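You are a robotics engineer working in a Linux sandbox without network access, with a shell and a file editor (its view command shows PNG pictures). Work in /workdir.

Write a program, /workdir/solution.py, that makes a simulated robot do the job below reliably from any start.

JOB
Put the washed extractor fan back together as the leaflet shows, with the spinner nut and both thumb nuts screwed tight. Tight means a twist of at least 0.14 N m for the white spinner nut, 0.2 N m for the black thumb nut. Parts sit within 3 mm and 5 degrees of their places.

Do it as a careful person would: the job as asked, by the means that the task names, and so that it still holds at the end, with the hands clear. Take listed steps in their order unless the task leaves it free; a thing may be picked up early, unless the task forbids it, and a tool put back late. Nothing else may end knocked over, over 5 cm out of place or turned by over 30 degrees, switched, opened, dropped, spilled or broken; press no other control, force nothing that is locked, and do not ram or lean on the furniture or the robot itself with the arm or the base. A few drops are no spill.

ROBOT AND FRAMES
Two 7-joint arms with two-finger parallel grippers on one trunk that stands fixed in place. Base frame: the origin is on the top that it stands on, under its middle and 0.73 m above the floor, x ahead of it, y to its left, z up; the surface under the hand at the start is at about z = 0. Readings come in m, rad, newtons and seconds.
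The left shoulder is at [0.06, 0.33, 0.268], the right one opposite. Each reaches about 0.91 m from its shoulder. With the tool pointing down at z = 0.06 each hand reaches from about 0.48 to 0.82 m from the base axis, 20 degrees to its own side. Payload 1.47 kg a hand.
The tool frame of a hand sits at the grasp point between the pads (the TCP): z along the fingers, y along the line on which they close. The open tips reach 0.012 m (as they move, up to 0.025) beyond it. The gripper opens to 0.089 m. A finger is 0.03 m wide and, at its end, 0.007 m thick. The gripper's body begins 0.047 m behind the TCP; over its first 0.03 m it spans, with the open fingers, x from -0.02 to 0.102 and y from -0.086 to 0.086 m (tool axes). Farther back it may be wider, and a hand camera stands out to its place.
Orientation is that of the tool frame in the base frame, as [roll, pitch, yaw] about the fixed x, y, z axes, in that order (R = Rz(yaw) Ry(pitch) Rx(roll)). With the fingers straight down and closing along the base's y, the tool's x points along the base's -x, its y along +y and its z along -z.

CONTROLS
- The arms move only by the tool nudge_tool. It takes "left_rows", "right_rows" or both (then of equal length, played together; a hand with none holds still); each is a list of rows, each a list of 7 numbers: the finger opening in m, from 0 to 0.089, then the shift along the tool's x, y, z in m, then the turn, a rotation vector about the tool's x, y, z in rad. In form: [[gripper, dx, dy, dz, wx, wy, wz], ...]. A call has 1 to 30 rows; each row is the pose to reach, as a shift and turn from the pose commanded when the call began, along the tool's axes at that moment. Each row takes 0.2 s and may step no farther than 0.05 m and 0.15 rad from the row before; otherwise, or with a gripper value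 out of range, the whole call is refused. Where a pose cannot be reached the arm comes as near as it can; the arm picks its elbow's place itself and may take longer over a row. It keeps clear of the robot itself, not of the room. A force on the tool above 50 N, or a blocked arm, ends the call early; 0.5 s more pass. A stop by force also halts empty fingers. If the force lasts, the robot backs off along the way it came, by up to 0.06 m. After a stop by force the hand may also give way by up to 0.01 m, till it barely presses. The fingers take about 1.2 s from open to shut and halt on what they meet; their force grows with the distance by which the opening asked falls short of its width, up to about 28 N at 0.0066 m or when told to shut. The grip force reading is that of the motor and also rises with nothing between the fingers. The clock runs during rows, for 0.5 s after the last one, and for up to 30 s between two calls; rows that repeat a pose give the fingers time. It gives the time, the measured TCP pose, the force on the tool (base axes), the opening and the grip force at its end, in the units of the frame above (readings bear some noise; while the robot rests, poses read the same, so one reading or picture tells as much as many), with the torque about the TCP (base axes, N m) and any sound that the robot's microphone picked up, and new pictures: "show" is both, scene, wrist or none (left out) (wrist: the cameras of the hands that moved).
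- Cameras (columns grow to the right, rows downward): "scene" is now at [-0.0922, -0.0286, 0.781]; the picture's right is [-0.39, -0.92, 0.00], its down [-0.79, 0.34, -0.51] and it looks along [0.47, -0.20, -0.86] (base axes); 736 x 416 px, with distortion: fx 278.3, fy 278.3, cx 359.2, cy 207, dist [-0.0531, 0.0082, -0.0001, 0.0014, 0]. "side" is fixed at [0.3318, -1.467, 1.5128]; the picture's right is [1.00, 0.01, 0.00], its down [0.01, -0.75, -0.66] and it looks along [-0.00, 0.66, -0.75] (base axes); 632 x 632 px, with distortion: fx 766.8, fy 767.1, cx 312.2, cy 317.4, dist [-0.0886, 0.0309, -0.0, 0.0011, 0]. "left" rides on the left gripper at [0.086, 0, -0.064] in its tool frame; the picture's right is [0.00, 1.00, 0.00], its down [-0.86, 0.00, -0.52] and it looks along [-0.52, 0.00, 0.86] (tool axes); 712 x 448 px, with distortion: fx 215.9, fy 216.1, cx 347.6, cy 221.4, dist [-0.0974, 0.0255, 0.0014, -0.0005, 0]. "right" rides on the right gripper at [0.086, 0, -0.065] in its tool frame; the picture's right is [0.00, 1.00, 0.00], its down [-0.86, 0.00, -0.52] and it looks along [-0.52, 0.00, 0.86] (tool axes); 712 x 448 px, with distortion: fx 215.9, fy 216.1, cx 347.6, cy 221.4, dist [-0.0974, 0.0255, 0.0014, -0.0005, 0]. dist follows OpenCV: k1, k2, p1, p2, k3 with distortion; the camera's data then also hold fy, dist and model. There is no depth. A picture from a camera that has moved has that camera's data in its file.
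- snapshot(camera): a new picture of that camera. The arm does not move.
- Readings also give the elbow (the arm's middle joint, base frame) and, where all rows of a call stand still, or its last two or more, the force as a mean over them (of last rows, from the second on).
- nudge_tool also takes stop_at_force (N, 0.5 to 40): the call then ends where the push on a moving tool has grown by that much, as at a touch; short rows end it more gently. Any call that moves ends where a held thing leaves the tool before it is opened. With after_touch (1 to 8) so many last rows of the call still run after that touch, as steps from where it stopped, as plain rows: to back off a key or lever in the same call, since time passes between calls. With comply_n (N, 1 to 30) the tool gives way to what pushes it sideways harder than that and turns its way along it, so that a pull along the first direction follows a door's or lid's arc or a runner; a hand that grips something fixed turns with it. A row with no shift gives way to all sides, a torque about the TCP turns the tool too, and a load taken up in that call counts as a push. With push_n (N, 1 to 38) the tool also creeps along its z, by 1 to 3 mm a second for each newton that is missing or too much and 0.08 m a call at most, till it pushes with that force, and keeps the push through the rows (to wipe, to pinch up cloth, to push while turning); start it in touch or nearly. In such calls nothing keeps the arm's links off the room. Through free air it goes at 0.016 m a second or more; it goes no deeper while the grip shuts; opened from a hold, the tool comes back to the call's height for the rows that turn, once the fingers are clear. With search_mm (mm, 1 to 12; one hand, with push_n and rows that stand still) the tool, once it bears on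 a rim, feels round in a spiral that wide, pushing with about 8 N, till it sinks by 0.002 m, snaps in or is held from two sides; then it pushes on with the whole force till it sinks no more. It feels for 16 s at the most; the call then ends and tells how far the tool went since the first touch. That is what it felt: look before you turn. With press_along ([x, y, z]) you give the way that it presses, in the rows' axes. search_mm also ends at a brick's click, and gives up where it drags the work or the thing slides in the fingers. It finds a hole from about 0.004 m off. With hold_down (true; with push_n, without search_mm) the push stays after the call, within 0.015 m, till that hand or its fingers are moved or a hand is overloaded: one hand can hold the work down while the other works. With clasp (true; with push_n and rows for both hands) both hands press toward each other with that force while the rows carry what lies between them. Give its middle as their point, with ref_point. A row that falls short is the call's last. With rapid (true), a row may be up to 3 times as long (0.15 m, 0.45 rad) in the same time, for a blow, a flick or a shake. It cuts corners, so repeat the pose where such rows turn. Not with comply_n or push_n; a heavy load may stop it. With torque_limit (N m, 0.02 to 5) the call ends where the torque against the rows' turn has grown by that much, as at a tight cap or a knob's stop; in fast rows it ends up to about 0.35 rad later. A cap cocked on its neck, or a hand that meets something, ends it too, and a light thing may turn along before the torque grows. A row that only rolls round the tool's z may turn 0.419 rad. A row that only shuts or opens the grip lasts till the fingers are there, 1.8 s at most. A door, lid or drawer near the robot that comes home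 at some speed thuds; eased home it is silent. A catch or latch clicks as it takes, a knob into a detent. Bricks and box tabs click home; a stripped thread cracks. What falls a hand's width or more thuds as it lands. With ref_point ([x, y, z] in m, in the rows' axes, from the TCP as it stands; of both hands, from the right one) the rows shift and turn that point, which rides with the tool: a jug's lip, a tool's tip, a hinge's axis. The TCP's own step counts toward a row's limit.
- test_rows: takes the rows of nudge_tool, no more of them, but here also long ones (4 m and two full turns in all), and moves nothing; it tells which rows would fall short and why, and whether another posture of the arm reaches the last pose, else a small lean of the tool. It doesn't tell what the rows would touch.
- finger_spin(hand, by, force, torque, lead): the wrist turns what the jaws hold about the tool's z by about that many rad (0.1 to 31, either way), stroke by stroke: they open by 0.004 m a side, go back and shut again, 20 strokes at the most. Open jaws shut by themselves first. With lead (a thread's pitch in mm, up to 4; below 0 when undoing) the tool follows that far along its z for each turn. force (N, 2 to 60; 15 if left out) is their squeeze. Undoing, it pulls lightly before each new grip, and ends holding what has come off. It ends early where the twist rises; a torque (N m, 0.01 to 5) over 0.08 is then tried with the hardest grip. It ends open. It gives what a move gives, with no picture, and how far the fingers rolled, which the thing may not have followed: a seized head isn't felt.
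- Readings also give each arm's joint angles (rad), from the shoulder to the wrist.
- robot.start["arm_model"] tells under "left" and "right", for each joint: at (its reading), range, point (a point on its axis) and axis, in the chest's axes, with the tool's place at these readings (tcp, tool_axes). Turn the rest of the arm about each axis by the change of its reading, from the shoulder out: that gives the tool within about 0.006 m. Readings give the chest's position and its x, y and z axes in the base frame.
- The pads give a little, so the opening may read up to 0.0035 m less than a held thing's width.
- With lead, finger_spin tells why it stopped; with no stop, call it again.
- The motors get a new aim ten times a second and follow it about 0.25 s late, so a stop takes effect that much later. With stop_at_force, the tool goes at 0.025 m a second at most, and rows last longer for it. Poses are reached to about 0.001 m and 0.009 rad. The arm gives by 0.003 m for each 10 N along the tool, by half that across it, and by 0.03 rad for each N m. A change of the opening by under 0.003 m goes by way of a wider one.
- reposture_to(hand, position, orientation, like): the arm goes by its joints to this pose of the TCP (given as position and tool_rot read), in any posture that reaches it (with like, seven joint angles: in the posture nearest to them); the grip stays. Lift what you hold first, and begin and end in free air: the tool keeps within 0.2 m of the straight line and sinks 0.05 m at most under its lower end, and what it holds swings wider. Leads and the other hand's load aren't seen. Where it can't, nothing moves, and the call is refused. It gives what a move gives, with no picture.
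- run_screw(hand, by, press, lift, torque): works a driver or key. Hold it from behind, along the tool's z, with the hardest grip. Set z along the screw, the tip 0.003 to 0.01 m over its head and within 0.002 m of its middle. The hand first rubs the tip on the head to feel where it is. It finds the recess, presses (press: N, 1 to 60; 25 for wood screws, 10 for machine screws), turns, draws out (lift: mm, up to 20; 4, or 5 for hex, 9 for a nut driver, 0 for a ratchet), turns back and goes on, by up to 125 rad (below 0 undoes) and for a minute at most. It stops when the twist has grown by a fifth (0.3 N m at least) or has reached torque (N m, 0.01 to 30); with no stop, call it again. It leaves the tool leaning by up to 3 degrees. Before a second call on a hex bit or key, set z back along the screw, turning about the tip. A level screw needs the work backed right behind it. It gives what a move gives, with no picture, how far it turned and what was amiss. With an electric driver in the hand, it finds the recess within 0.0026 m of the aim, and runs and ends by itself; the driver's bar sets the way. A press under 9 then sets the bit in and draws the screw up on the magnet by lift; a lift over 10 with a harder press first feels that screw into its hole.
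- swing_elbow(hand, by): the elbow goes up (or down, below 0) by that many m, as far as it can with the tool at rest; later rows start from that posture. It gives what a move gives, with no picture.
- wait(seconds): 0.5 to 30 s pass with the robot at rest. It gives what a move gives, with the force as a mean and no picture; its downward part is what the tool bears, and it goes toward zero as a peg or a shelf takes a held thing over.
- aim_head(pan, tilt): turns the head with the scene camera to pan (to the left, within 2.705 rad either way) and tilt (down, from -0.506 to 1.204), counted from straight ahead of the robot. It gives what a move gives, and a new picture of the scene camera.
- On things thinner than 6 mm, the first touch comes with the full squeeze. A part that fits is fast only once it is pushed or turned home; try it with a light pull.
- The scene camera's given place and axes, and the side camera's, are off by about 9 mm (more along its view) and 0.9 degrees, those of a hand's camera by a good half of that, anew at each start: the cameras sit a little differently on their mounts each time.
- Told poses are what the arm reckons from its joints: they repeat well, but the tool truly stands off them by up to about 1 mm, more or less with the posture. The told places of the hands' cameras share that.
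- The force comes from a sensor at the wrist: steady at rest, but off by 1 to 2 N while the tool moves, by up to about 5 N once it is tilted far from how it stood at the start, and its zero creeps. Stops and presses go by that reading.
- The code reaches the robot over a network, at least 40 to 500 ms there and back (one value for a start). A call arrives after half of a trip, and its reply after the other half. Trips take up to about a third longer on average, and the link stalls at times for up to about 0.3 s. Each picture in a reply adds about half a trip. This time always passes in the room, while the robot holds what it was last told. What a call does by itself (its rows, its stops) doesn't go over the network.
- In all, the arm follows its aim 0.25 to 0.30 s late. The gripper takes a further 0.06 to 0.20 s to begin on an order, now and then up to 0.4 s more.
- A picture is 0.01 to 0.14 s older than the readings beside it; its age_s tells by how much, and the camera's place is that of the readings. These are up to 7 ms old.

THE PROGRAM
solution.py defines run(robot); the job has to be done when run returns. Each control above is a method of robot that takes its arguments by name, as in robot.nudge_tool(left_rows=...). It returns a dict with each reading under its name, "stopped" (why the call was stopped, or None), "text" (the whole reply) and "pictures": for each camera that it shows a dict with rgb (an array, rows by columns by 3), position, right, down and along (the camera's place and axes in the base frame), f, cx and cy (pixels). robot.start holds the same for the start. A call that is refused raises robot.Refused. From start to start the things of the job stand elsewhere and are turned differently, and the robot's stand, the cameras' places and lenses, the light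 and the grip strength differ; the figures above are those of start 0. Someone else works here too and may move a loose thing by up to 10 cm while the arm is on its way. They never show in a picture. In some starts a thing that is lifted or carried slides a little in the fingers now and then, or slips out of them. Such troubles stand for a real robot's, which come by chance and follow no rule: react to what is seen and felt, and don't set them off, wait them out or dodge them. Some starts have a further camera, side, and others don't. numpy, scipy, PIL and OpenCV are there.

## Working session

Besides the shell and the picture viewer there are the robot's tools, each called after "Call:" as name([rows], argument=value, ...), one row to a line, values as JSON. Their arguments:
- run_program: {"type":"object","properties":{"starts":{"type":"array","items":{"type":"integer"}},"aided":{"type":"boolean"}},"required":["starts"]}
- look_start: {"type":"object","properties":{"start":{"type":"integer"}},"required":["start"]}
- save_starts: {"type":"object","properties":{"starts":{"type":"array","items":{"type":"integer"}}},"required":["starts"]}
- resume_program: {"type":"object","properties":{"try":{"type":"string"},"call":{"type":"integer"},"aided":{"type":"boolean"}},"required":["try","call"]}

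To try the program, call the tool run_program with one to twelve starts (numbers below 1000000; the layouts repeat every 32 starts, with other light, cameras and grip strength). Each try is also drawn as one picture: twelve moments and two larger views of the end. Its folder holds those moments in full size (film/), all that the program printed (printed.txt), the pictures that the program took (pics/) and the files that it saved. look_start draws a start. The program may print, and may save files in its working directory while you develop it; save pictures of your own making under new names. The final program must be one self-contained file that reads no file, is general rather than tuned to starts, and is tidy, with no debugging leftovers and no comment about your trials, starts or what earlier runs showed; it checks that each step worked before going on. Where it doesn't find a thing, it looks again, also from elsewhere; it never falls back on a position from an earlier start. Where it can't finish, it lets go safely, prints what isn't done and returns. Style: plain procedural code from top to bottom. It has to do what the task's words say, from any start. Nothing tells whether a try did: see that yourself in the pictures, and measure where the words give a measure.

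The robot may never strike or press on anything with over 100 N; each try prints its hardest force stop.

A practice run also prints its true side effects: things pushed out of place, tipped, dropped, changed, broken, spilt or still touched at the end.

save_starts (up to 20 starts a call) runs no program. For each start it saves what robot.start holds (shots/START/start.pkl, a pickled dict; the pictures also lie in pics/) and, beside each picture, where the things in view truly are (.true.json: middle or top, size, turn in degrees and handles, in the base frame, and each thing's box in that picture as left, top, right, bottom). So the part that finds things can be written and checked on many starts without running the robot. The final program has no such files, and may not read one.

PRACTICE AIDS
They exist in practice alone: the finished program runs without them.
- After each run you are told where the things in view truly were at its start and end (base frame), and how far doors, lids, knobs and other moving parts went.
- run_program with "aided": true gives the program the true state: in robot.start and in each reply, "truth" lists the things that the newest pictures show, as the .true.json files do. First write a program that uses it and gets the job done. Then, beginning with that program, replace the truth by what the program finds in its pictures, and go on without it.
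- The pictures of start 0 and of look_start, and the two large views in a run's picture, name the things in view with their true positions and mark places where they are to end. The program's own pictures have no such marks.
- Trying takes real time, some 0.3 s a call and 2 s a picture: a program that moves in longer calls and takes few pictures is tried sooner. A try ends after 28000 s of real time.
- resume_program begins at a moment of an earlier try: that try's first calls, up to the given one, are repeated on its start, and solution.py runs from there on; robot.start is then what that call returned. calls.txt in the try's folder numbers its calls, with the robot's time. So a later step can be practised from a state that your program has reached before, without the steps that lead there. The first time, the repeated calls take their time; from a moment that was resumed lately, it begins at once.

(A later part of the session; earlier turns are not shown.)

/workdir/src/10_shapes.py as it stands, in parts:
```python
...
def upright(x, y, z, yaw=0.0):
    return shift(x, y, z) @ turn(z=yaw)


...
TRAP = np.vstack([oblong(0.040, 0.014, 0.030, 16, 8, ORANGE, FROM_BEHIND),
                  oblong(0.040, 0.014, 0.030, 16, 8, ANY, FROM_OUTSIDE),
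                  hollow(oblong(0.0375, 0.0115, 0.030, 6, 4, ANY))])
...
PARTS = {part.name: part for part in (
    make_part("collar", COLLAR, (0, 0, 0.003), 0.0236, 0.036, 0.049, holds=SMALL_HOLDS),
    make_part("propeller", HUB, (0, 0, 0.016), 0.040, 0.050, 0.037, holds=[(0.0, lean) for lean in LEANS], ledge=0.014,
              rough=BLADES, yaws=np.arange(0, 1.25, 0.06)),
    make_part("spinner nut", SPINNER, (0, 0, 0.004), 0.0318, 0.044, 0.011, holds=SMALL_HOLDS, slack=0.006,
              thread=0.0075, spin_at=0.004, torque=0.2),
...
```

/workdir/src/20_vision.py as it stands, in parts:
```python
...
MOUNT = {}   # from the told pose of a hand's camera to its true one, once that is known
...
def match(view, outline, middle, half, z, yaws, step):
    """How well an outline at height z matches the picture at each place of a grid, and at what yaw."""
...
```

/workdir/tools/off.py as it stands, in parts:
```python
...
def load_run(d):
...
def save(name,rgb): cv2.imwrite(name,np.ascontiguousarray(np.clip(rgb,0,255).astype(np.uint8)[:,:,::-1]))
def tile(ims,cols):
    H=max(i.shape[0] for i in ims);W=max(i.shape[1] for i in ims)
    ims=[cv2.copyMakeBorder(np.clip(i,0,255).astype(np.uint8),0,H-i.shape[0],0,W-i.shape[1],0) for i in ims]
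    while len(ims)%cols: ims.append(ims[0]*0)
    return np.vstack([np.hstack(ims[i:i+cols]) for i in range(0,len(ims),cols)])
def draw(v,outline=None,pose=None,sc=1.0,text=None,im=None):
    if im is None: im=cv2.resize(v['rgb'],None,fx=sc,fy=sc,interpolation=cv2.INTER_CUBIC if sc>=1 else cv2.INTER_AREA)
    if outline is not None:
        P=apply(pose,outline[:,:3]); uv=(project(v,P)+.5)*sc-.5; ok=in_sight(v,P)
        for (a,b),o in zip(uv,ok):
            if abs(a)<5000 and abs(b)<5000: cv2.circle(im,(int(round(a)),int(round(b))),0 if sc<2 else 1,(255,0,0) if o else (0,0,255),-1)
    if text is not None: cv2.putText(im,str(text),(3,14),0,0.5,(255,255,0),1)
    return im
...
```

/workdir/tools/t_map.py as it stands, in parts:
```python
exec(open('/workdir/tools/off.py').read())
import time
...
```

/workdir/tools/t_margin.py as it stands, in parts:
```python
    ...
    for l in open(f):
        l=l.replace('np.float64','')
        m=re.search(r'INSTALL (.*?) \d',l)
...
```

```bash
cd /workdir; cat src/50_grasp.py
```

```text
# ------------------------------------------------------------------ grasping

FAILED = []   # tool poses at which a grasp went wrong


def finger_points(gap):
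    reach = gap / 2 + np.array([0.0, 0.004, 0.008])
    return grid(np.linspace(-0.015, 0.015, 7), np.r_[reach, -reach], TIP - np.array([0.0, 0.005, 0.010, 0.015]))


def body_points(gap):
    """Points on the hand's hull behind the finger tips."""
    return np.vstack([
        grid([-0.015, 0.015], [gap / 2 + extra, -gap / 2 - extra], [z])
        for extra, z in ((0.013, 0.017), (0.013, -0.008), (0.03, -0.02), (0.045, -0.04), (0.045, -0.06))]
        + [grid([-0.022, 0.022], np.linspace(-0.05, 0.05, 5), [-0.047, -0.075]), grid([-0.04, 0.04], [-0.03, 0, 0.03], [-0.08])])


CAMERA_POINTS = grid([0.07, 0.085, 0.102], np.linspace(-0.045, 0.045, 5), [-0.054])


def clearance(points):
    """How far points stay from the fan, the tray's rim and rack, the head's pole and the arms' feet."""
    boxes = [(FAN.pose, (0, 0), (RIM_OUTER, RIM_OUTER), 0, RIM_TOP),
             (FAN.pose, (POCKET_X, 0), (0.018, 0.045), POCKET_BOTTOM, FAN.pocket_top),
             (np.eye(4), (-0.02, 0), (0.097, 0.027), 0, 0.105), (np.eye(4), (-0.03, 0), (0.055, 0.025), 0, 0.5)]
    if FAN.top > RIM_TOP:
        boxes.append((FAN.pose, (0, 0), (0.114, 0.116), 0, FAN.top))
    room = np.inf
    for side, foot in zip((1, -1), ARM_FOOT.values()):
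        boxes += [(FAN.pose, (0, side * STUD_Y), (0.012, 0.012), 0, STUD_TOP),
                  (TRAY.pose, (side * (TRAY_HALF[0] - 0.003), 0), (0.003, TRAY_HALF[1]), 0, TRAY_TOP),
                  (TRAY.pose, (0, side * (TRAY_HALF[1] - 0.003)), (TRAY_HALF[0], 0.003), 0, TRAY_TOP),
                  (TRAY.pose, (-0.040, -0.079 + side * 0.081), (0.082, 0.005), 0, 0.012),
                  (shift(*foot), (-0.07, 0), (0.03, 0.03), 0, 0.04)]
        outside = np.c_[np.linalg.norm(points[:, :2] - foot, axis=1) - FLANGE_RADIUS, points[:, 2] - FLANGE_TOP]
        room = min(room, np.linalg.norm(np.maximum(outside, 0), axis=1).min())
    poses, middles, halves, bottoms, tops = (np.array(column) for column in zip(*boxes))
    local = (points - poses[:, None, :3, 3]) @ poses[:, :3, :3]
    level = np.maximum(abs(local[..., :2] - middles[:, None]) - halves[:, None], 0)
    upward = np.maximum(np.maximum(local[..., 2] - tops[:, None], bottoms[:, None] - local[..., 2]), 0)
    return min(room, np.sqrt((level ** 2).sum(2) + upward ** 2).min())


def column_room(hand, points):
    """How far points stay outside the space that an arm keeps free around its own column."""
    offsets = points - [ARM_FOOT[hand][0] + 0.017, ARM_FOOT[hand][1], 0.051]
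    return np.linalg.norm(np.minimum(offsets, [np.inf, np.inf, 0]), axis=1).min() - 0.066


def clutter_map(view, middle, z, own=0.0):
    """A function that tells how busy the picture is at given places; bare table or tray gives zero."""
    step, half = 0.002, 0.2
    colours, seen, places = plan_view(view, middle, half, z, step)
    shades = cv2.GaussianBlur(np.log(np.maximum(colours, 0) + 25), (0, 0), 0.7)
    busy = np.clip((np.hypot(*np.gradient(shades, axis=(0, 1))).max(2) - 0.035) / 0.1, 0, 1)
    busy[~seen] = 0.3
    busy[np.linalg.norm(places[..., :2] - middle, axis=2) < own] = 0
    busy = cv2.GaussianBlur(cv2.dilate(busy, np.ones((3, 3))), (0, 0), 1.0)

    def at(points):
        cells = np.clip(np.round((points[:, :2] - middle + half) / step).astype(int), 0, len(busy) - 1)
        return busy[cells[:, 0], cells[:, 1]]
    return at


def hold_of(part, slide=0.0, lean=0.0):
    """The tool's pose in the part's axes; leaning, the fingers grip with their lower corner."""
    x, y, z = part.tips
    corner = 0.015 * np.sin(lean)
    tips = shift(x + slide - corner, y, max(z, min(z, part.ledge + 0.002) + abs(corner)))
    return tips @ turn(y=lean) @ DOWN @ shift(z=-TIP)


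def elbow_room(hand, tool):
    """How much nearer the wrist could come to the shoulder before the elbow is folded up."""
    x, y, z = apply(np.linalg.inv(tool), [*ARM_FOOT[hand], SHOULDER_HEIGHT])
    return np.hypot(max(np.hypot(x, y) - 0.076, 0), z + 0.247) - 0.135


def backed_off(part, tool, distance):
    """A pose on the way to or from a part: along the fingers for a round one, else straight above."""
    return tool @ shift(z=-distance) if part.turns > 2 else shift(z=distance) @ tool


def hand_cost(part, tool, clutter):
    """How cramped the hand is at a part and on its way there; infinite where the hand or the arm has no room."""
    hand, hover = part.hand, backed_off(part, tool, HOVER)
    elbow = min(elbow_room(hand, tool), elbow_room(hand, hover))
    if abs(twist_of(hand, tool)) > 2.8 or elbow < -0.02:
        return np.inf
    fingers, camera = apply(tool, finger_points(part.opening)), apply(tool, CAMERA_POINTS)
    hull = np.vstack([apply(pose, points) for pose in (tool, hover) for points in (body_points(part.opening), CAMERA_POINTS)])
    column = column_room(hand, np.vstack([fingers, hull]))
    if column < 0 or camera[:, 2].min() < 0.018:
        return np.inf
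    room = min(clearance(fingers), clearance(hull) - 0.001, column + 0.002)
    if room < 0.0005:
        return np.inf
    failed = sum(np.exp(-np.linalg.norm(as_step(np.linalg.inv(other) @ tool) * [50, 50, 50, 3, 3, 3])) for other in FAILED)
    return (clutter(fingers).mean() + 0.3 * clutter(fingers).max() + clutter(camera[camera[:, 2] < 0.042]).sum() / 15
            + failed + 0.0015 / min(room, 0.02) + 15 * max(0.012 - elbow, 0) + 30 * max(-elbow, 0)
            + 0.02 * abs(twist_of(hand, tool) - SIDE[hand]))


def first_in_reach(robot, part, options):
    """Of (cost, pose, hold) options, the cheapest that the arm reaches."""
    options = sorted((option for option in options if option[0] < np.inf), key=lambda option: option[0])
    for cost, pose, hold in options[:60]:
        if within_reach(robot, part.hand, backed_off(part, pose @ hold, HOVER), pose @ hold):
            dbg("  choice", round(cost, 2), mm(pose), mm6(np.linalg.inv(DOWN) @ hold), [o[0] for o in options].index(cost), "of", len(options))
            return pose, hold
    raise Trouble("no hold is within reach")


def plan_grasp(robot, part, pose, view):
    """The part's pose, turned to suit the hand, and the hold on it."""
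    own = part.width / 2 + 0.005 if part.turns > 2 else 0.0 if part is FALLEN_SLAT else 0.1
    clutter = clutter_map(view, pose[:2, 3], pose[2, 3] + 0.008, own)
    options = []
    for k in range(part.turns):
        spin = turn(z=2 * np.pi * k / part.turns)
        for slide, lean in part.holds:
            hold = hold_of(part, slide, lean)
            cost = hand_cost(part, pose @ spin @ hold, clutter)
            odd = lean - part.holds[0][1]
            cost += 8 * abs(slide) + 0.2 * (odd != 0) + 0.3 * abs(odd) + 0.1 * (odd > 0)
            cost += 70 * max(slide * lean, 0) * (part.turns > 2)   # such a hold has only the part's upper edge
            options.append((cost, pose, spin @ hold) if part is FALLEN_SLAT else (cost, pose @ spin, hold))
    return first_in_reach(robot, part, options)


def holding(hand):
    return ARM[hand]["gap"] == 0 and gap_of(hand) > 0.0012 and LAST[hand + "_grip_force"] > 8


def held_part():
    return next((ARM[hand]["part"] for hand in HANDS if holding(hand)), None)


def expect_held(part):
    if not holding(part.hand):
        raise Trouble(f"the {part.name} slipped out of the fingers")


def close_on(robot, part, pose, hold):
    """Shuts the fingers on a part and notes how it lies in them; tells whether they have it."""
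    hand = part.hand
    grip(robot, hand, 0.0)
    dbg("  shut", status(hand))
    slip = as_step(np.linalg.inv(tool_of(hand)) @ pose @ hold)
    ARM[hand].update(part=part, gauged=False, held=from_step(slip * [1, 0, 1, 0, 1, 0]) @ np.linalg.inv(hold))
    return holding(hand) and -min(0.005, 0.6 * part.width) < gap_of(hand) - part.width < 0.003


def take(robot, part, pose, hold):
    """Comes down on a part from close by, grips it and lifts it."""
    hand, tool = part.hand, pose @ hold
    play(robot, hand, line(ARM[hand]["aim"], backed_off(part, tool, 0.032)), part.opening)
    unloaded = LAST[hand + "_ft_force"][2]
    if part.release < part.opening:   # narrow the fingers once they are astride, to pass the neighbours
        feel_to(robot, hand, backed_off(part, tool, 0.011))
        grip(robot, hand, part.release)
    feel_to(robot, hand, tool)
    low, fault = ARM[hand]["aim"], None
    if tool_of(hand)[2, 3] - tool[2, 3] > part.slack:
        fault = "did not get down beside"
    elif not close_on(robot, part, pose, hold):
        fault = "did not close on"
    else:
        play(robot, hand, [backed_off(part, low, 0.010)])
        dbg("  load", round(unloaded - LAST[hand + "_ft_force"][2], 1))
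        if unloaded - LAST[hand + "_ft_force"][2] > part.weight + 2.0:
            feel_to(robot, hand, low, 8.0)
            fault = "caught more than"
    if fault:
        dbg("  fault", fault, status(hand), went()[:200])
        grip(robot, hand, part.release)
    hover = backed_off(part, low, HOVER)
    play(robot, hand, line(ARM[hand]["aim"], hover, 0.02) + way_up(hand, hover, TRAVEL_HEIGHT, 0.02))
    if fault:
        raise Trouble(f"the fingers {fault} the {part.name}")


def pick(robot, part, pose, view):
    """Has a close look at a part that was seen in a view, and takes it."""
    grip(robot, part.hand, part.opening)
    pose, hold = plan_grasp(robot, part, pose, view)
    FAILED.append(pose @ hold)
    go(robot, part.hand, backed_off(part, pose @ hold, HOVER))
    views = [view, look(robot, part.hand)]
    pose, share = refine(views, part.outline, pose, part.leeway, (8, 5, 3, 1.5, 1.5))
    dbg("  hover", mm(pose), round(share, 2), "truth", tr(part.name, pose))
    if share < (0.3 if part is FALLEN_SLAT else 0.4) or not -0.004 < pose[2, 3] < 0.04:
        raise Trouble(f"the {part.name} is no longer where it was")
    floor = floor_under(pose[:2, 3]) if part.hand == "right" else part.floor
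    doubt = 0.003 if part.leeway == FREE or part is FALLEN_SLAT else 0.006
    if abs(floor - pose[2, 3]) < doubt and pose[2, 2] > np.cos(0.025):
        pose = refine(views, part.outline, upright(*pose[:2, 3], floor, yaw_of(pose)),
                      np.multiply(part.leeway, (1, 1, 0, 0, 0, 1)), (2, 1.5))[0]
    ARM[part.hand]["source"] = pose
    take(robot, part, pose, hold)
    FAILED.clear()
    expect_held(part)
    TAKEN.append(pose)


def badly_held(part):
    """Whether a round part is held leaning, or a slat that was taken by its edges has snapped round."""
    if part is FALLEN_SLAT:
        return gap_of(part.hand) < 0.012
    return part.turns > 2 and ARM[part.hand]["held"][2, 2] > -0.998


def bare_spot(robot, part, hold):
    """A pose for a held part on a bare spot of the tray, or of the table beside it, where the hand has room."""
    hand = part.hand
    angle, _ = bearing(hand, tool_of(hand)[:3, 3])
    spans = np.outer(np.maximum(abs(part.rough[:, :2]).max(0) + 0.01, 0.036), np.linspace(-1, 1, 11))
    options = []
    for view in SURVEYS[hand]:
        middle = camera_of(view)[:2, 3]
        clutter = clutter_map(view, middle, 0.004)
        for place in middle + grid(np.arange(-0.14, 0.15, 0.02), np.arange(-0.14, 0.15, 0.02), [0])[:, :2]:
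            azimuth, radius = bearing(hand, place)
            beyond_tray = (apply(np.linalg.inv(TRAY.pose), [*place, 0])[:2] * [1, -1] - TRAY_HALF > [0.07, -0.02]).any()
            if not 0.23 < radius < 0.45 or place[0] < 0.05 or beyond_tray:
                continue
            cramped = max(0.3 - np.linalg.norm(place - FAN.pose[:2, 3]), 0) + max(0.28 - np.linalg.norm(place), 0)
            for yaw in (azimuth, azimuth + 1.2, azimuth - 1.2):
                pose = upright(*place, floor_under(place), yaw)
                around = apply(pose, grid(*spans, [0.0]))
                if clearance(around) > 0.008:
                    options.append((3 * clutter(around).mean() + 0.03 * abs(azimuth - angle) + 1.5 * cramped
                                    + hand_cost(part, pose @ hold, clutter), pose, hold))
    try:
        return first_in_reach(robot, part, options)[0]
    except Trouble:
        return ARM[hand]["source"]


def set_down(robot, hand):
    """Puts a held part back; a badly held one goes to a bare spot, a slat aslant so that it comes to lie flat."""
    part = ARM[hand]["part"]
    hold = turn(x=0.45 * (part is FALLEN_SLAT and badly_held(part))) @ np.linalg.inv(ARM[hand]["held"])
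    pose = bare_spot(robot, part, hold) if badly_held(part) else ARM[hand]["source"]
    go(robot, hand, shift(z=0.03) @ pose @ hold)
    feel_to(robot, hand, shift(z=-0.004) @ pose @ hold, 3.0)
    dbg("  set down", mm(tool_of(hand) @ ARM[hand]["held"]), status(hand))
    grip(robot, hand, min(part.release, gap_of(hand) + 0.01))
    play(robot, hand, [ARM[hand]["aim"] @ shift(z=-0.004 * k) for k in range(1, 4)])
    rise(robot, hand)
    HINTS[part.name].append(pose)


def pass_to_left(robot):
    """Hands a slat that the right hand holds by its edges to the left one, which takes it by its faces."""
    held, hold = ARM["right"]["held"], hold_of(PASSED_SLAT)
    beside_fan = FAN.pose[1, 3] - np.copysign(0.21, FAN.pose[1, 3])
    go(robot, "right", shift(0.33, beside_fan, 0.18) @ turn(x=np.pi / 4) @ np.linalg.inv(held))
    expect_held(FALLEN_SLAT)
    if badly_held(FALLEN_SLAT):
        raise Trouble("the slat has turned over in the fingers")
    pose = tool_of("right") @ held @ turn(x=-np.pi / 2) @ shift(0, -0.002, -SLAT_TOP / 2)
    go(robot, "left", pose @ hold @ shift(z=-0.06), 0.028)
    dbg("  passing", status("left"), status("right"), look(robot, "left") and "", tr("slat", pose), mm(pose))
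    if not feel_to(robot, "left", pose @ hold):
        close_on(robot, PASSED_SLAT, pose, hold)
    passed = holding("left") and gap_of("left") < 0.013   # a slat that is held askew comes straight once it is let go
    ARM["left"]["source"] = upright(0.33, beside_fan, TRAY_FLOOR)
    leaving = "right" if passed else "left"
    grip(robot, leaving, 0.028)
    play(robot, leaving, line(ARM[leaving]["aim"], ARM[leaving]["aim"] @ shift(z=-0.08)))
    dbg("  passed", passed, status("left"), status("right"))
    park(robot, leaving)
    if not holding("left"):
        raise Trouble("the left hand did not get hold of the slat")


def fetch(robot, part):
    """Finds a loose part and picks it up, with the other hand out of the way."""
    for hand in HANDS:
        if hand != part.hand or hand not in MOUNT:
            park(robot, hand)
    if part.hand not in MOUNT:
        calibrate(robot, part.hand)
    kind, pose, view = locate(robot, part)
    HINTS[part.name].append(pose)
    pick(robot, kind, pose, view)
```

```bash
cd /workdir; cat src/60_fit.py src/main_full.py; cat tools/final.sh tools/full.sh
```

```text
# ------------------------------------------------------------------- fitting

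def track(view, part=None, pose=None):
    """Fits the fan, as far as a part does not hide it, to a view; tells whether it is where it was."""
    outline = FAN.outline
    if part:
        outline = outline[~hidden_by(part, pose, camera_of(view)[:3, 3], apply(FAN.pose, outline[:, :3]))]
    seen, share = refine([view], outline, FAN.pose)
    dbg("  track", mm(seen), round(share, 2), len(outline), "truth", tr("frame"))
    there = share > (0.25 if apart(seen, FAN.pose) < 0.002 else 0.4)
    if there:
        FAN.pose = seen
    return there


def seek_fan(robot, part, held, seat):
    """Looks for the fan from high up, where it has been moved."""
    hand = part.hand
    for x, y in ((0.0, -0.12), (-0.05, 0.0), (0.05, -0.2)):
        go(robot, hand, upright(*FAN.pose[:2, 3] + [x, y], 0.24, yaw_of(seat)) @ np.linalg.inv(held))
        view = look(robot, hand)
        yaws = yaw_of(FAN.pose) + np.arange(-0.6, 0.6, 0.03)
        old, FAN.pose = FAN.pose, search([view], FAN.outline[::2], FAN.pose[:2, 3], 0.13, 0.0, yaws)[0][1]
        if track(view, part, view["tool"] @ held):
            return
        FAN.pose = old
    raise Trouble("the fan is not to be found")


def slat_in_hand(view, held):
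    """How a slat lies in the fingers, by its sides and by where its cream colour ends."""
    view = {**view, "gap": 0.012}   # its far part shows between the fingers
    pose = refine([view], SLAT_SIDES, view["tool"] @ held, (0, 0.003, 0, 0, 0, 0), (6, 3))[0]
    pose = refine([view], SLAT_SIDES, pose, (0, 0.003, 0, 0, 0, 0.003), (3, 2))[0]
    xs = np.arange(0.068, 0.108, 0.00025)
    colours = sample(view["image"], project(view, apply(pose, grid(xs, [-0.001, 0, 0.001], [TAB_TOP])))[None])
    colours = colours.reshape(3, -1, 3).mean(0)
    steps = np.convolve(colours @ CREAM / (colours.mean(1) + 60), np.repeat([-1, 1], 14), "valid") / 14
    pose = pose @ shift(xs[steps.argmax() + 14] - 0.088)
    dbg("  in hand", mm6(np.linalg.inv(view["tool"] @ held) @ pose), 0, "step", round(steps.max(), 3), "nominal", mm(view["tool"] @ held), "truth", tr("slat", pose))
    return np.linalg.inv(view["tool"]) @ pose if steps.max() > 0.05 else held


def in_hand(view, part, held):
    """How the part really lies in the fingers."""
    if part.name == "slat":
        return slat_in_hand(view, held)
    pivot = np.linalg.inv(held) @ shift(z=TIP - 0.005)
    least = find_edges(view, part.outline, view["tool"] @ held, 2)["seen"]
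    swings = [(0, 0)]
    if part.play[4]:
        swings += [(roll, pitch) for roll in {0, 4 * part.play[3]} for pitch in np.arange(-0.15, 0.16, 0.05)]
    fits = []
    for roll, pitch in swings:
        for x in np.arange(-0.012, 0.0121, 0.003):
            start = view["tool"] @ held @ pivot @ shift(x) @ turn(roll, pitch) @ np.linalg.inv(pivot)
            pose, share = refine([view], part.outline, start, part.play, (6, 3, 1.5, 1.5), pivot, least)
            slid = as_step(np.linalg.inv(view["tool"] @ held @ pivot) @ pose @ pivot)
            fits.append((share - 6 * np.linalg.norm(slid[:3]) - 0.8 * abs(slid[4]), share, slid))
        merit, share, slid = max(fits, key=lambda fit: fit[0])
        if merit > 0.7 and np.linalg.norm(slid[:3]) < 0.003 and abs(slid[4]) < 0.03:
            break
    dbg("  in hand", mm6(from_step(slid)), round(share, 2), "nominal", mm(view["tool"] @ held), "truth", tr(part.name, view["tool"] @ held), "gap", gap_of(part.hand))
    if part.turns > 2 and abs(slid[0]) < 0.004:   # the fingers hide so much of a round part that a small slide is unsure
        slid[0] *= 0.3
    return held @ pivot @ from_step(slid) @ np.linalg.inv(pivot) if share > 0.45 else held


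def bring_over(robot, part, seat):
    """Carries a part to above its seat and has a look at both."""
    arm = ARM[part.hand]
    aside = shift(y=-np.copysign(1, seat[1, 3]) * part.aside, z=part.entry + 0.018 + abs(part.aside) / 3)
    for _ in range(3):
        go(robot, part.hand, FAN.pose @ aside @ seat @ np.linalg.inv(arm["held"]))
        expect_held(part)
        view = look(robot, part.hand)
        arm["held"] = in_hand(view, part, arm["held"])
        if track(view, part, view["tool"] @ arm["held"]):
            return
        seek_fan(robot, part, arm["held"], seat)
    raise Trouble("the fan does not stay put")


def settle(robot, hand, tool, points):
    """Works the tool to a pose as closely as the joints allow, judged at the given points of it."""
    play(robot, hand, line(ARM[hand]["aim"], tool, 0.015))
    for _ in range(2):
        if np.linalg.norm((apply(tool, points) - apply(tool_of(hand), points))[:, :2], axis=1).max() < 0.0008:
            break
        play(robot, hand, [ARM[hand]["aim"] @ from_step(0.6 * as_step(np.linalg.inv(tool_of(hand)) @ tool))])


def lower_into(robot, part, seat):
    """Lowers a part, feeling for the way where it catches; tells whether it came near enough to its seat."""
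    hand, held = part.hand, ARM[part.hand]["held"]
    home = part.thread + 0.002

    def above():
        return (tool_of(hand) @ held)[2, 3] - seat[2, 3]

    def descend(force):
        feel_to(robot, hand, shift(z=-above() - 0.002) @ ARM[hand]["aim"], force)
        dbg("  lowered", round(above() * 1000, 1), status(hand))
        expect_held(part)

    def press(rows, **options):
        down = [float(v) for v in -ARM[hand]["aim"][2, :3]]
        play(robot, hand, [ARM[hand]["aim"]] * rows, press_along=down, **options)
        dbg("  searched" if "search_mm" in options else "  pushed", round(above() * 1000, 1), status(hand))
        expect_held(part)

    settle(robot, hand, shift(z=part.entry + 0.008) @ seat @ np.linalg.inv(held),
           apply(held, np.outer([1, -1], part.end)))
    descend(3.0)
    unsure = part.name == "slat" and not ARM[hand]["gauged"]   # one that has slid down may be home already
    for spiral in (None,) if unsure else (2.0, 3.5, None):
        before = np.inf
        while home < above() < before - 0.0015:
            before = above()
            press(6, push_n=4)
            if home + 0.006 < above() < before - 0.0015:
                descend(5.0)
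        if above() <= max(home, 0.0025 if part.name == "slat" else 0.004):
            return True
        if spiral:
            press(3, push_n=6, search_mm=spiral)
    return False


def start_thread(robot, part, seat):
    """Gives a nut its first turn and tries it with a light pull; gives the TCP's place for spinning it."""
    hand, held = part.hand, ARM[part.hand]["held"]
    axis = shift(*(seat[:2, 3] + (tool_of(hand) @ held)[:2, 3]) / 2)
    play(robot, hand, [axis @ turn(z=-0.125 * k) @ np.linalg.inv(axis) @ ARM[hand]["aim"] for k in range(1, 17)],
         push_n=3)
    dbg("  turned", mm(tool_of(hand) @ held), status(hand))
    caught = feel_to(robot, hand, shift(z=0.004) @ ARM[hand]["aim"], 2.5)
    dbg("  pulled", mm(tool_of(hand) @ held), status(hand))
    if not caught:
        raise Trouble(f"the {part.name} has not caught its thread")
    return np.r_[axis[:2, 3], seat[2, 3] + part.spin_at + TIP]


def wind_back(robot, part, place, heading):
    """Lets go of a nut and rolls back toward a heading, with the fingers too close for the bar's grips to meet them."""
    hand = part.hand
    grip(robot, hand, part.width + 0.0065)
    way = twist_of(hand, ARM[hand]["aim"]) - twist_of(hand, upright(*place, heading))
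    roll(robot, hand, np.clip(way, -STROKE, STROKE))
    settle(robot, hand, pointing_down(*place, yaw_of(ARM[hand]["aim"])), np.zeros((1, 3)))


def screw_down(robot, part, place):
    """Runs a started nut down with a light grip and tightens it till the twist has twice risen to the torque.

    Tells how far it was run down.
    """
    hand = part.hand
    turned, snug, tight = 0.0, False, 0
    if NOSPIN and part.name == "thumb nut": return 99   # DEV
    for _ in range(40):
        if snug:
            wind_back(robot, part, place, yaw_of(FAN.pose) + 0.5)
            LAST.update(robot.finger_spin(hand=hand, by=1.0, force=15, torque=part.torque, lead=0.01))
            ARM[hand].update(aim=tool_of(hand), gap=gap_of(hand))
            dbg("  spun", status(hand), went())
            snug = "rose to the torque" in str(LAST["stopped"])
            tight = tight + 1 if snug else 0
            if tight == 2:
                return turned
        else:
            wind_back(robot, part, place, bearing(hand, place)[0] + STROKE / 2)
            dbg("  back", status(hand))
            grip(robot, hand, part.width - 0.0035)
            dbg("  grip", status(hand))
            before = twist_of(hand, tool_of(hand))
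            stop = roll(robot, hand, min(before + STROKE / 2, STROKE), torque_limit=0.07)
            turned += before - twist_of(hand, tool_of(hand))
            dbg("  stroke", round(turned, 2), status(hand), went()[:150])
            snug = stop is not None or turned > 42
    raise Stuck(f"the {part.name} does not come tight")


def heights_over_seat(view, part, place):
    """How high over its seat a view shows a part: at both ends of a slat, else at the middle."""
    leeway, points = (0.0005, 0.0003, 0.01, 0.03, 0.03, 0.003), np.zeros((1, 3))
    if part.name == "slat":
        leeway, points = (0, 0, 0.01, 0, 0.1, 0), np.outer([1, -1], part.end)
    elif part.turns > 2:
        leeway = (0, 0, 0.01, 0, 0, 0)
    least = find_edges(view, part.outline, place, 2)["seen"]
    fits = [refine([view], part.outline, shift(z=z) @ place, leeway, least=least) for z in (0.0, 0.007, 0.014)]
    pose, share = max(fits, key=lambda fit: fit[1] - 20 * abs(fit[0][2, 3] - place[2, 3]))
    dbg("  check", np.round((apply(pose, points)[:, 2] - place[2, 3]) * 1000, 1), [(round((p[2, 3] - place[2, 3]) * 1000, 1), round(s, 2)) for p, s in fits], "truth", tr(part.name, pose))
    return (apply(pose, points)[:, 2] - place[2, 3]) * (share > 0.4)


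def check_seat(robot, part, seat):
    """Draws the hand back from a part that it has let go, and tells how high over its seat that lies."""
    hand = part.hand
    over = lifted(ARM[hand]["aim"], max(tool_of(hand)[2, 3] + 0.04, 0.13))
    heights = []
    for aside in (-0.06, 0.06) if part.name == "slat" else (0.0,):
        go(robot, hand, shift(x=aside) @ over, height=over[2, 3])
        view = look(robot, hand)
        if part.name != "panel":
            track(view, part, FAN.pose @ seat)
        heights.append(heights_over_seat(view, part, FAN.pose @ seat))
    return max(heights, key=max)


def note_fitted(part, seat):
    """Adds a part to the fan's bulk and, if it lies on top, to the outline by which the fan is tracked."""
    if part.name == "oil trap":
        FAN.pocket_top = seat[2, 3] + part.size[2]
    if seat[2, 3] >= RIM_TOP:
        covered = hidden_by(part, seat, apply(seat, [0, 0, 9.0]), FAN.outline[:, :3] * [1, 1, 0])
        added = placed(part.outline[::2 if part.name == "slat" else 1], *seat[:3, 3], yaw_of(seat))
        FAN.outline, FAN.top = np.vstack([FAN.outline[~covered], added]), 0.118


def gauge_slat(robot, hand):
    """Rests the held slat on the panel's margin to feel how far it has slid out of the fingers."""
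    held = ARM[hand]["held"]
    margin = FAN.pose @ upright(0.1, 0, RIM_TOP + PLATE_TOP, -np.pi / 2)
    go(robot, hand, shift(z=0.025) @ margin @ np.linalg.inv(held))
    feel_to(robot, hand, shift(z=-0.008) @ margin @ np.linalg.inv(held), 3.0)
    pose = tool_of(hand) @ held
    ARM[hand].update(gauged=True, held=np.linalg.inv(tool_of(hand)) @ shift(z=margin[2, 3] - pose[2, 3]) @ pose)
    dbg("  gauged", round((margin[2, 3] - pose[2, 3]) * 1000, 1), status(hand))


def fit(robot, part, seat, may_retake):
    """Fits the held part and lets go; one that then shows too high is taken again. Tells whether it is in place."""
    bring_over(robot, part, seat)
    place = FAN.pose @ seat
    lowered = lower_into(robot, part, place)
    if part.thread:
        turned = screw_down(robot, part, start_thread(robot, part, place))
        if check_seat(robot, part, seat).max() > 0.003 and turned < 20:
            raise Stuck(f"the {part.name} has jammed above its seat")
        return True
    if not lowered:
        raise Trouble(f"the {part.name} does not go into its place")
    grip(robot, part.hand, part.release)
    heights = check_seat(robot, part, seat)
    if FORCE and FORCE[0] == "retake " + part.name: heights = np.array([0.0041, -0.0041]); FORCE.pop(0)   # DEV
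    if heights.max() < 0.004:
        return True
    if not may_retake:
        print(f"In doubt: the {part.name} felt home, but looks {heights.max() * 1000:.0f} mm high")
        return True
    place = shift(z=heights.mean()) @ FAN.pose @ seat
    hold = hold_of(part, *part.holds[0])
    go(robot, part.hand, backed_off(part, place @ hold, HOVER), part.opening)
    take(robot, part, place, hold)
    return False


def install(robot, name, seat):
    """Fetches a part and fits it at a seat that is given in the frame's axes."""
    _tag[0] = name   # DEV
    troubles = failures = retakes = 0
    for _ in range(24):
        part = held_part()
        try:
            dbg("INSTALL", name, troubles, part and part.hand)
            if part is None:
                failures = 0
                fetch(robot, PARTS[name])
                if FORCE and FORCE[0][0] == "drop" and FORCE[0][1] == name: force_drop(robot, *FORCE.pop(0)[2:])   # DEV
            elif failures > 1 and (part is FALLEN_SLAT or name != "slat") or badly_held(part):
                set_down(robot, part.hand)
            elif part is FALLEN_SLAT:
                pass_to_left(robot)
            elif failures and name == "slat":
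                failures = 0
                gauge_slat(robot, part.hand)
            elif fit(robot, part, seat, retakes < 2):
                HINTS[name].pop()
                return note_fitted(part, seat)
            else:
                retakes += 1
        except Trouble as trouble:
            print(f"{trouble}; trying again")
            dbg("TROUBLE", trouble, status(PARTS[name].hand))
            if "slipped" in str(trouble): dbg("  then", look(robot, PARTS[name].hand) and "", tr(name))   # DEV
            troubles += 1
            failures += 1
            if troubles == 10:
                break
    raise Stuck(f"the {name} is not in place")


# ------------------------------------------------------------------- the job

STEPS = (   # the parts in the order of the leaflet, each with its seat in the frame's axes
    [("collar", upright(0, 0, MOTOR_TOP)),
     ("propeller", upright(0, 0, COLLAR_TOP)),
     ("spinner nut", upright(0, 0, HUB_TOP, NUT_HEADING)),
     ("oil trap", upright(POCKET_X, 0, POCKET_FLOOR, np.pi / 2)),
     ("panel", upright(0, 0, RIM_TOP))]
    + [("slat", upright(slot * SLOT_PITCH, 0, RIM_TOP + PLATE_TOP, -np.pi / 2)) for slot in range(3, -4, -1)]
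    + [("clamp bar", upright(0, y, RIM_TOP + RAIL_TOP)) for y in (-STUD_Y, STUD_Y)]
    + [("thumb nut", upright(0, y, RIM_TOP + RAIL_TOP + BAR_TOP, NUT_HEADING)) for y in (-STUD_Y, STUD_Y)])


def stand_down(robot, hand):
    """Puts back what a hand still holds and takes the hand out of the way."""
    try:
        if holding(hand):
            set_down(robot, hand)
        park(robot, hand)
    except (Trouble, robot.Refused) as trouble:
        print(f"The {hand} hand is not clear: {trouble}")


RESUME = None   # DEV
UNTIL = 99   # DEV
NOSPIN = False   # DEV
FORCE = []   # DEV
DEV_SKIP = True   # DEV
CK = [1, 2, 3, 4, 6, 7, 8, 9, 10, 11, 12, 13, 15, 16, 18, 19]   # DEV
def run(robot):
    robot = _Proxy(robot)   # DEV
    LAST.update(robot.start)
    for hand in HANDS:
        ARM[hand].update(aim=tool_of(hand), gap=WIDE_OPEN)
    if RESUME: restore(robot, f'{RESUME[0]}/ck_{RESUME[1]}')   # DEV
    for done, (name, seat) in enumerate(STEPS):
        if RESUME and CK[done] < RESUME[1] or CK[done] > UNTIL: continue   # DEV
        checkpoint(str(CK[done]))   # DEV
        try:
            install(robot, name, seat)
        except (Stuck, robot.Refused) as reason:
            if DEV_SKIP and isinstance(reason, Stuck) and name != "panel" and not held_part(): print("SKIPPED", reason); dbg("SKIPPED", reason); continue   # DEV
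            print(f"Stopped: {reason}. Not fitted: {', '.join(name for name, _ in STEPS[done:])}.")
            break
    else:
        print("The fan is put together and its three nuts are tight.")
    checkpoint("20")   # DEV
    for hand in sorted(HANDS, key=holding, reverse=True):
        stand_down(robot, hand)
#!/bin/bash
# builds the tidy solution.py
cd /workdir
cat src/[0-9]*.py src/main_full.py | grep -v -E '^\s*dbg\(|# DEV$' > solution.py
python3 -c "import ast;ast.parse(open('solution.py').read())" && grep -n -E 'dbg|_tag|FORCE|NOSPIN|checkpoint|mm6?\(|\btr\(|status\(' solution.py; wc -l solution.py
#!/bin/bash
# full.sh [RUN STEP [UNTIL [FORCE]]]
cd /workdir
if [ -n "$1" ]; then sed "s/^RESUME = None/RESUME = ('$1', $2)/; s/^UNTIL = 99/UNTIL = ${3:-99}/; s/^FORCE = \[\]/FORCE = [$4]/" src/main_full.py > /tmp/_m.py; grep "checkpoint $2\$" runs/$1/log.txt; else cp src/main_full.py /tmp/_m.py; fi
tools/build.sh /tmp/_m.py
```

```bash
cd /workdir; cat tools/off.py; grep -n "TRAP = " -A4 src_038/10_shapes.py; diff src_038/20_vision.py src/20_vision.py; time python3 /tmp/t_trap4.py
```

```text
import glob,json,pickle,numpy as np,cv2,sys,os
np.set_printoptions(suppress=True,linewidth=200)
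exec(''.join(open(f).read() for f in sorted(glob.glob('/workdir/src/[0-9]*.py'))))
def dbg(*a): print(*a)
def mm6(T): return np.round(as_step(T)*[1000,1000,1000,57.3,57.3,57.3],1)
def mm(T): return np.round(np.r_[T[:3,3]*1000,np.degrees(yaw_of(T))],1)
def load_run(d):
    d=sorted(glob.glob(f'/workdir/runs/{d}*'))[0]
    V=pickle.load(open(d+'/views.pkl','rb'))
    fs=[f for f in sorted(glob.glob(d+'/pics/*.json'),key=lambda f:int(os.path.basename(f).split('_')[0])) if ('left' in f or 'right' in f) and 'true' not in f]
    J=[(f,json.load(open(f))) for f in fs]
    k=0
    for v in V:
        while not(v['hand'] in os.path.basename(J[k][0]) and np.allclose(J[k][1]['position'],v['told'][:3,3],atol=2e-5)): k+=1
        v['file']=J[k][0].replace('.json','.png'); k+=1
        v['rgb']=cv2.imread(v['file'])[:,:,::-1].copy()
        v['image']=cv2.GaussianBlur(v['rgb'].astype(np.float32),(0,0),0.6)
        MOUNT[v['hand']]=v['mount']
    return V
def true_things(start):
    th={}
    for f in glob.glob(f'/workdir/shots/{start%32}/pics/*.true.json'):
        for t in json.load(open(f))['things']: th[(t['name'],tuple(t['centre']))]=t
    return list(th.values())
def save(name,rgb): cv2.imwrite(name,np.ascontiguousarray(np.clip(rgb,0,255).astype(np.uint8)[:,:,::-1]))
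def tile(ims,cols):
    H=max(i.shape[0] for i in ims);W=max(i.shape[1] for i in ims)
    ims=[cv2.copyMakeBorder(np.clip(i,0,255).astype(np.uint8),0,H-i.shape[0],0,W-i.shape[1],0) for i in ims]
    while len(ims)%cols: ims.append(ims[0]*0)
    return np.vstack([np.hstack(ims[i:i+cols]) for i in range(0,len(ims),cols)])
def draw(v,outline=None,pose=None,sc=1.0,text=None,im=None):
    if im is None: im=cv2.resize(v['rgb'],None,fx=sc,fy=sc,interpolation=cv2.INTER_CUBIC if sc>=1 else cv2.INTER_AREA)
    if outline is not None:
        P=apply(pose,outline[:,:3]); uv=(project(v,P)+.5)*sc-.5; ok=in_sight(v,P)
        for (a,b),o in zip(uv,ok):
            if abs(a)<5000 and abs(b)<5000: cv2.circle(im,(int(round(a)),int(round(b))),0 if sc<2 else 1,(255,0,0) if o else (0,0,255),-1)
    if text is not None: cv2.putText(im,str(text),(3,14),0,0.5,(255,255,0),1)
    return im
FORCE=[]
def tr(*a): return ""
def tri(obs):
    "obs: [(view,(u,v))]"
    r=least_squares(lambda p: np.concatenate([project(v,p)-np.array(uv) for v,uv in obs]),np.r_[camera_of(obs[0][0])[:2,3],0.0])
    return np.round(r.x*1000,1),np.round(abs(r.fun).max(),1)
def onz(v,uv,z):
    r=least_squares(lambda p: project(v,np.r_[p,z])-np.array(uv),camera_of(v)[:2,3]); return np.round(r.x*1000,1)
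190:TRAP = np.vstack([oblong(0.040, 0.014, 0.030, 16, 8, ORANGE, FROM_BEHIND), oblong(0.040, 0.014, 0, 16, 8, ORANGE, FROM_OUTSIDE),
191-                  hollow(oblong(0.0375, 0.0115, 0.030, 6, 4, ANY))])
192-PANEL = np.vstack([
193-    repeated(np.vstack([edge((0.110, -0.11), (0.110, 0.11), PLATE_TOP, 20),
194-                        edge((0.088, 0.114), (-0.088, 0.114), RAIL_TOP, 16),
102,103d101
<     inside = profile[np.arange(len(best)), np.maximum(best - 1, 0)]
<     found &= (outline[:, 5:8] != ORANGE).any(1) | (inside @ ORANGE > 0.45 * inside.mean(1))
035_start101 old [-2. 0.8 0.8 -0. -0.4 0.2] 0.52 new [-0.3 0.4 -0.6 0. 0.7 -0.1] 0.59 [ 197.2 -180.6   81.7   90.1] [([197, -181], [81, 111], 180.0, 0)] check [0.] 0.96
035_start102 old [-0.9 0.1 0.4 -0. -0.7 0.2] 0.59 new [ 5.7 0.6 -6.1 0. 0.5 -0.2] 0.59 [ 197.3 -172.4   85.9   90. ] [([197, -179], [81, 111], 0.0, 0)] check [-0.7] 0.9
035_start113 old [ 1. -0.5 -0.3 -0. -0.6 -0.1] 0.59 new [ 0.9 -0.4 -0.2 0. -0.2 -0.6] 0.59 [ 195.5 -178.4   81.5   90.8] [([196, -179], [81, 112], 0.0, 0)] check [0.] 0.98
035_start115 old [-2.7 2.2 1.1 -0. -0.9 0.2] 0.52 new [-0.5 -0.5 0.2 -0. 1.7 0.3] 0.48 [196.  120.7  81.7  89.3] [([196, 120], [81, 112], 0.0, 0)] check [1.] 0.81
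035_start116 old [-3. -0.8 0.6 -0. -0.1 -0.2] 0.66 new [-3.6 -0.9 0.6 -0. -0.8 -0.2] 0.66 [195.1  16.3  81.   90. ] [([196, 19], [81, 111], 180.0, 0)] check [0.6] 0.88
035_start122 old [ 3.7 0.3 -5.3 -0. -3.4 0.1] 0.59 new [ 0.2 0.4 0.7 -0. -0.4 0.3] 0.55 [ 197.2 -179.9   81.2   89.6] [([197, -179], [82, 112], 180.0, 0)] 035_start122 old [-0.5 -0.1 -0. 0. -6.7 -0.1] 0.55 new [ 2.3 0. -0.7 -0. 0.1 0. ] 0.55 [ 197.1 -179.2   79.5   90.2] [([197, -185], [74, 105], 180.0, 1)] check [-0.8] 0.88
035_start61 old [-3. -0.2 1.2 0. -0.1 0.2] 0.69 new [-2.4 -0.5 0.5 0. -0. 0.5] 0.66 [ 194.8 -183.5   81.1   89.2] [([195, -181], [81, 111], 180.0, 0)] check [-0.] 0.85
035_start71 old [-2. 3.8 0.7 -0. -0.1 0.1] 0.52 new [-0. 1.2 -0.4 -0. 2. -0.2] 0.48 [ 248.1 -178.7   80.4   90. ] [([247, -181], [81, 111], 0.0, 0)] check [-0.4] 1.0
035_start72 old [-2.6 0.6 1.6 -0. 0.2 0.3] 0.52 new [-0. 0.6 1.1 0.1 3.9 -1.5] 0.48 [249.1  73.   79.4  91.1] [([248, 71], [81, 111], 180.0, 0)] check [0.6] 0.96
035_start76 old [ 1.2 2.2 0.8 -0. -0.1 0. ] 0.52 new [ 7.1 -0.1 -5.9 0. 1.5 -0.8] 0.59 [ 196.  -170.    85.6   90.9] [([196, -178], [82, 112], 0.0, 0)] check [-1.4] 0.92
035_start78 old [-1.9 1.8 0.4 0. -0.4 0.1] 0.48 new [-1.6 1.8 0.3 -0. 0.9 -0.2] 0.45 [ 196.6 -181.2   81.6   90.2] [([196, -182], [81, 112], 180.0, 0)] check [-0.5] 0.98
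035_start82 old [-1.8 0.9 2.8 -0. -0.6 0.3] 0.48 new [-0.7 0.2 1.1 0. 2.3 -0.1] 0.48 [ 196.2 -181.8   79.1   89.9] [([196, -181], [77, 111], 0.0, 2)] check [0.3] 1.0
038_start113 old [ 0.6 0.1 0.8 -0. 0.1 0.1] 0.52 new [ 2.2 -0.1 0.3 -0.1 2.2 -1. ] 0.59 [ 196.1 -176.2   79.6   90.9] [([196, -178], [81, 111], 0.0, 0)] check [-0.3] 0.89
038_start115 old [-2.6 0.3 0.7 -0. -1.2 0.8] 0.55 new [-1.2 0.1 -0.1 -0. 0.3 0.3] 0.52 [196.5 118.6  81.8  89.8] [([197, 118], [81, 111], 0.0, 0)] check [0.1] 0.87
038_start116 old [-2. -0.6 -0.4 -0. -1. 0.2] 0.72 new [-1.5 -0.3 0.1 -0. 0.6 -0.3] 0.79 [195.3  17.9  80.7  89.8] [([196, 19], [80, 111], 180.0, 0)] check [-0.1] 0.92
038_start129 old [-2.2 0.6 0.7 -0. -0.4 0.2] 0.52 new [-1.3 0.7 0.7 0. 1.5 -0.6] 0.62 [248.1  68.3  79.7  90.7] [([247, 69], [80, 111], 180.0, 0)] check [0.2] 0.9
038_start134 old [ 1. 0.5 2.2 0. 3.8 -0. ] 0.62 new [ 2. 0.6 1.9 0. 4.4 -0.1] 0.62 [ 197.  -175.2   78.6   90. ] [([196, -177], [77, 112], 0.0, 4)] check [-0.3] 0.89
038_start135 old [-2.9 -1.5 2.1 0. 0.9 0.3] 0.59 new [ 0.4 -2.3 -0.7 0. 2. 0.2] 0.55 [ 244.9 -179.4   81.5   89.4] [([247, -181], [82, 112], 0.0, 0)] check [0.5] 0.94
038_start151 old [-2.4 -1.1 0.5 -0. -3.5 0.3] 0.48 new [-2.5 -1.1 0.4 0. -0.2 -0. ] 0.48 [246.9  67.2  80.1  89.7] [([247, 69], [80, 110], 180.0, 0)] check [-0.9] 0.96
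038_start154 old [-3.1 -0.3 1.4 -0. 0.1 0.3] 0.59 new [-2.7 -0.4 1. -0. -0.5 0.4] 0.48 [ 195.8 -183.6   81.4   89.6] [([196, -182], [81, 112], 180.0, 0)] check [-1.3] 0.98
038_start159 old [ 1.3 -0.3 -0.8 0. -0.5 0.6] 0.55 new [ 1.1 0. -0.3 -0. 0. 0.1] 0.48 [196.   22.5  80.2  89.8] [([196, 22], [80, 110], 0.0, 0)] check [0.5] 1.0
038_start61 old [-2.3 -0.5 -0.1 -0. -1. -0.2] 0.69 new [ 0.8 -0.6 -0.5 -0.1 4.9 -2.4] 0.72 [ 195.4 -179.1   80.4   92.2] [([195, -183], [82, 112], 180.0, 0)] check [-0.1] 0.86
038_start78 old [-2.7 2. 1.3 0. -0.1 0.3] 0.52 new [ 1.1 0.2 -3.7 0. -1. -0.2] 0.48 [ 196.3 -178.8   85.1   89.9] [([196, -181], [81, 111], 180.0, 0)] check [-0.3] 0.84
real	2m3.671s
user	2m1.070s
sys	0m1.865s
```

```bash
cd /workdir; cat > /tmp/t_trap5.py <<'E'
exec(open('/workdir/tools/off.py').read())
import re
def tr(*a): return ''
def gap_of(h): return 0
def dbg(*a): global last; last=a
part=PARTS['oil trap']
D=[]
for f in sorted(glob.glob('runs/03[358]*/log.txt')):
    run=f.split('/')[1]; V=load_run(run)
    for l in open(f):
        l=l.replace('np.float64','')
        m=re.match(r'\[\d+ c\d+ v(\d+)\]\s+in hand (\[.*?\]) (\S+) nominal \[([^\]]*)\] truth (.*) gap',l)
        if m and V[int(m[1])]['tag']=='oil trap':
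            v=V[int(m[1])]; n=np.array(m[4].split(),float); P=upright(*n[:3]/1000,np.radians(n[3]))
            D.append((run,v,P,m[5]))
pickle.dump(D,open('/tmp/trapD.pkl','wb'))
ims=[]
for run,v,P,t in D:
    if run in ('035_start102','035_start76','038_start78','035_start122','038_start61','038_start116'):
        MOUNT['right']=v['mount']
        im=draw(v,TRAP,P,3,run)
        ims.append(cv2.putText(im[300:1100,700:1500].copy(),run,(3,14),0,0.5,(255,255,0),1))
save('v/a.png',cv2.resize(tile(ims[:6],3),None,fx=.8,fy=.8,interpolation=cv2.INTER_AREA))
print(len(D))
E
python3 /tmp/t_trap5.py
```

```text
39
```

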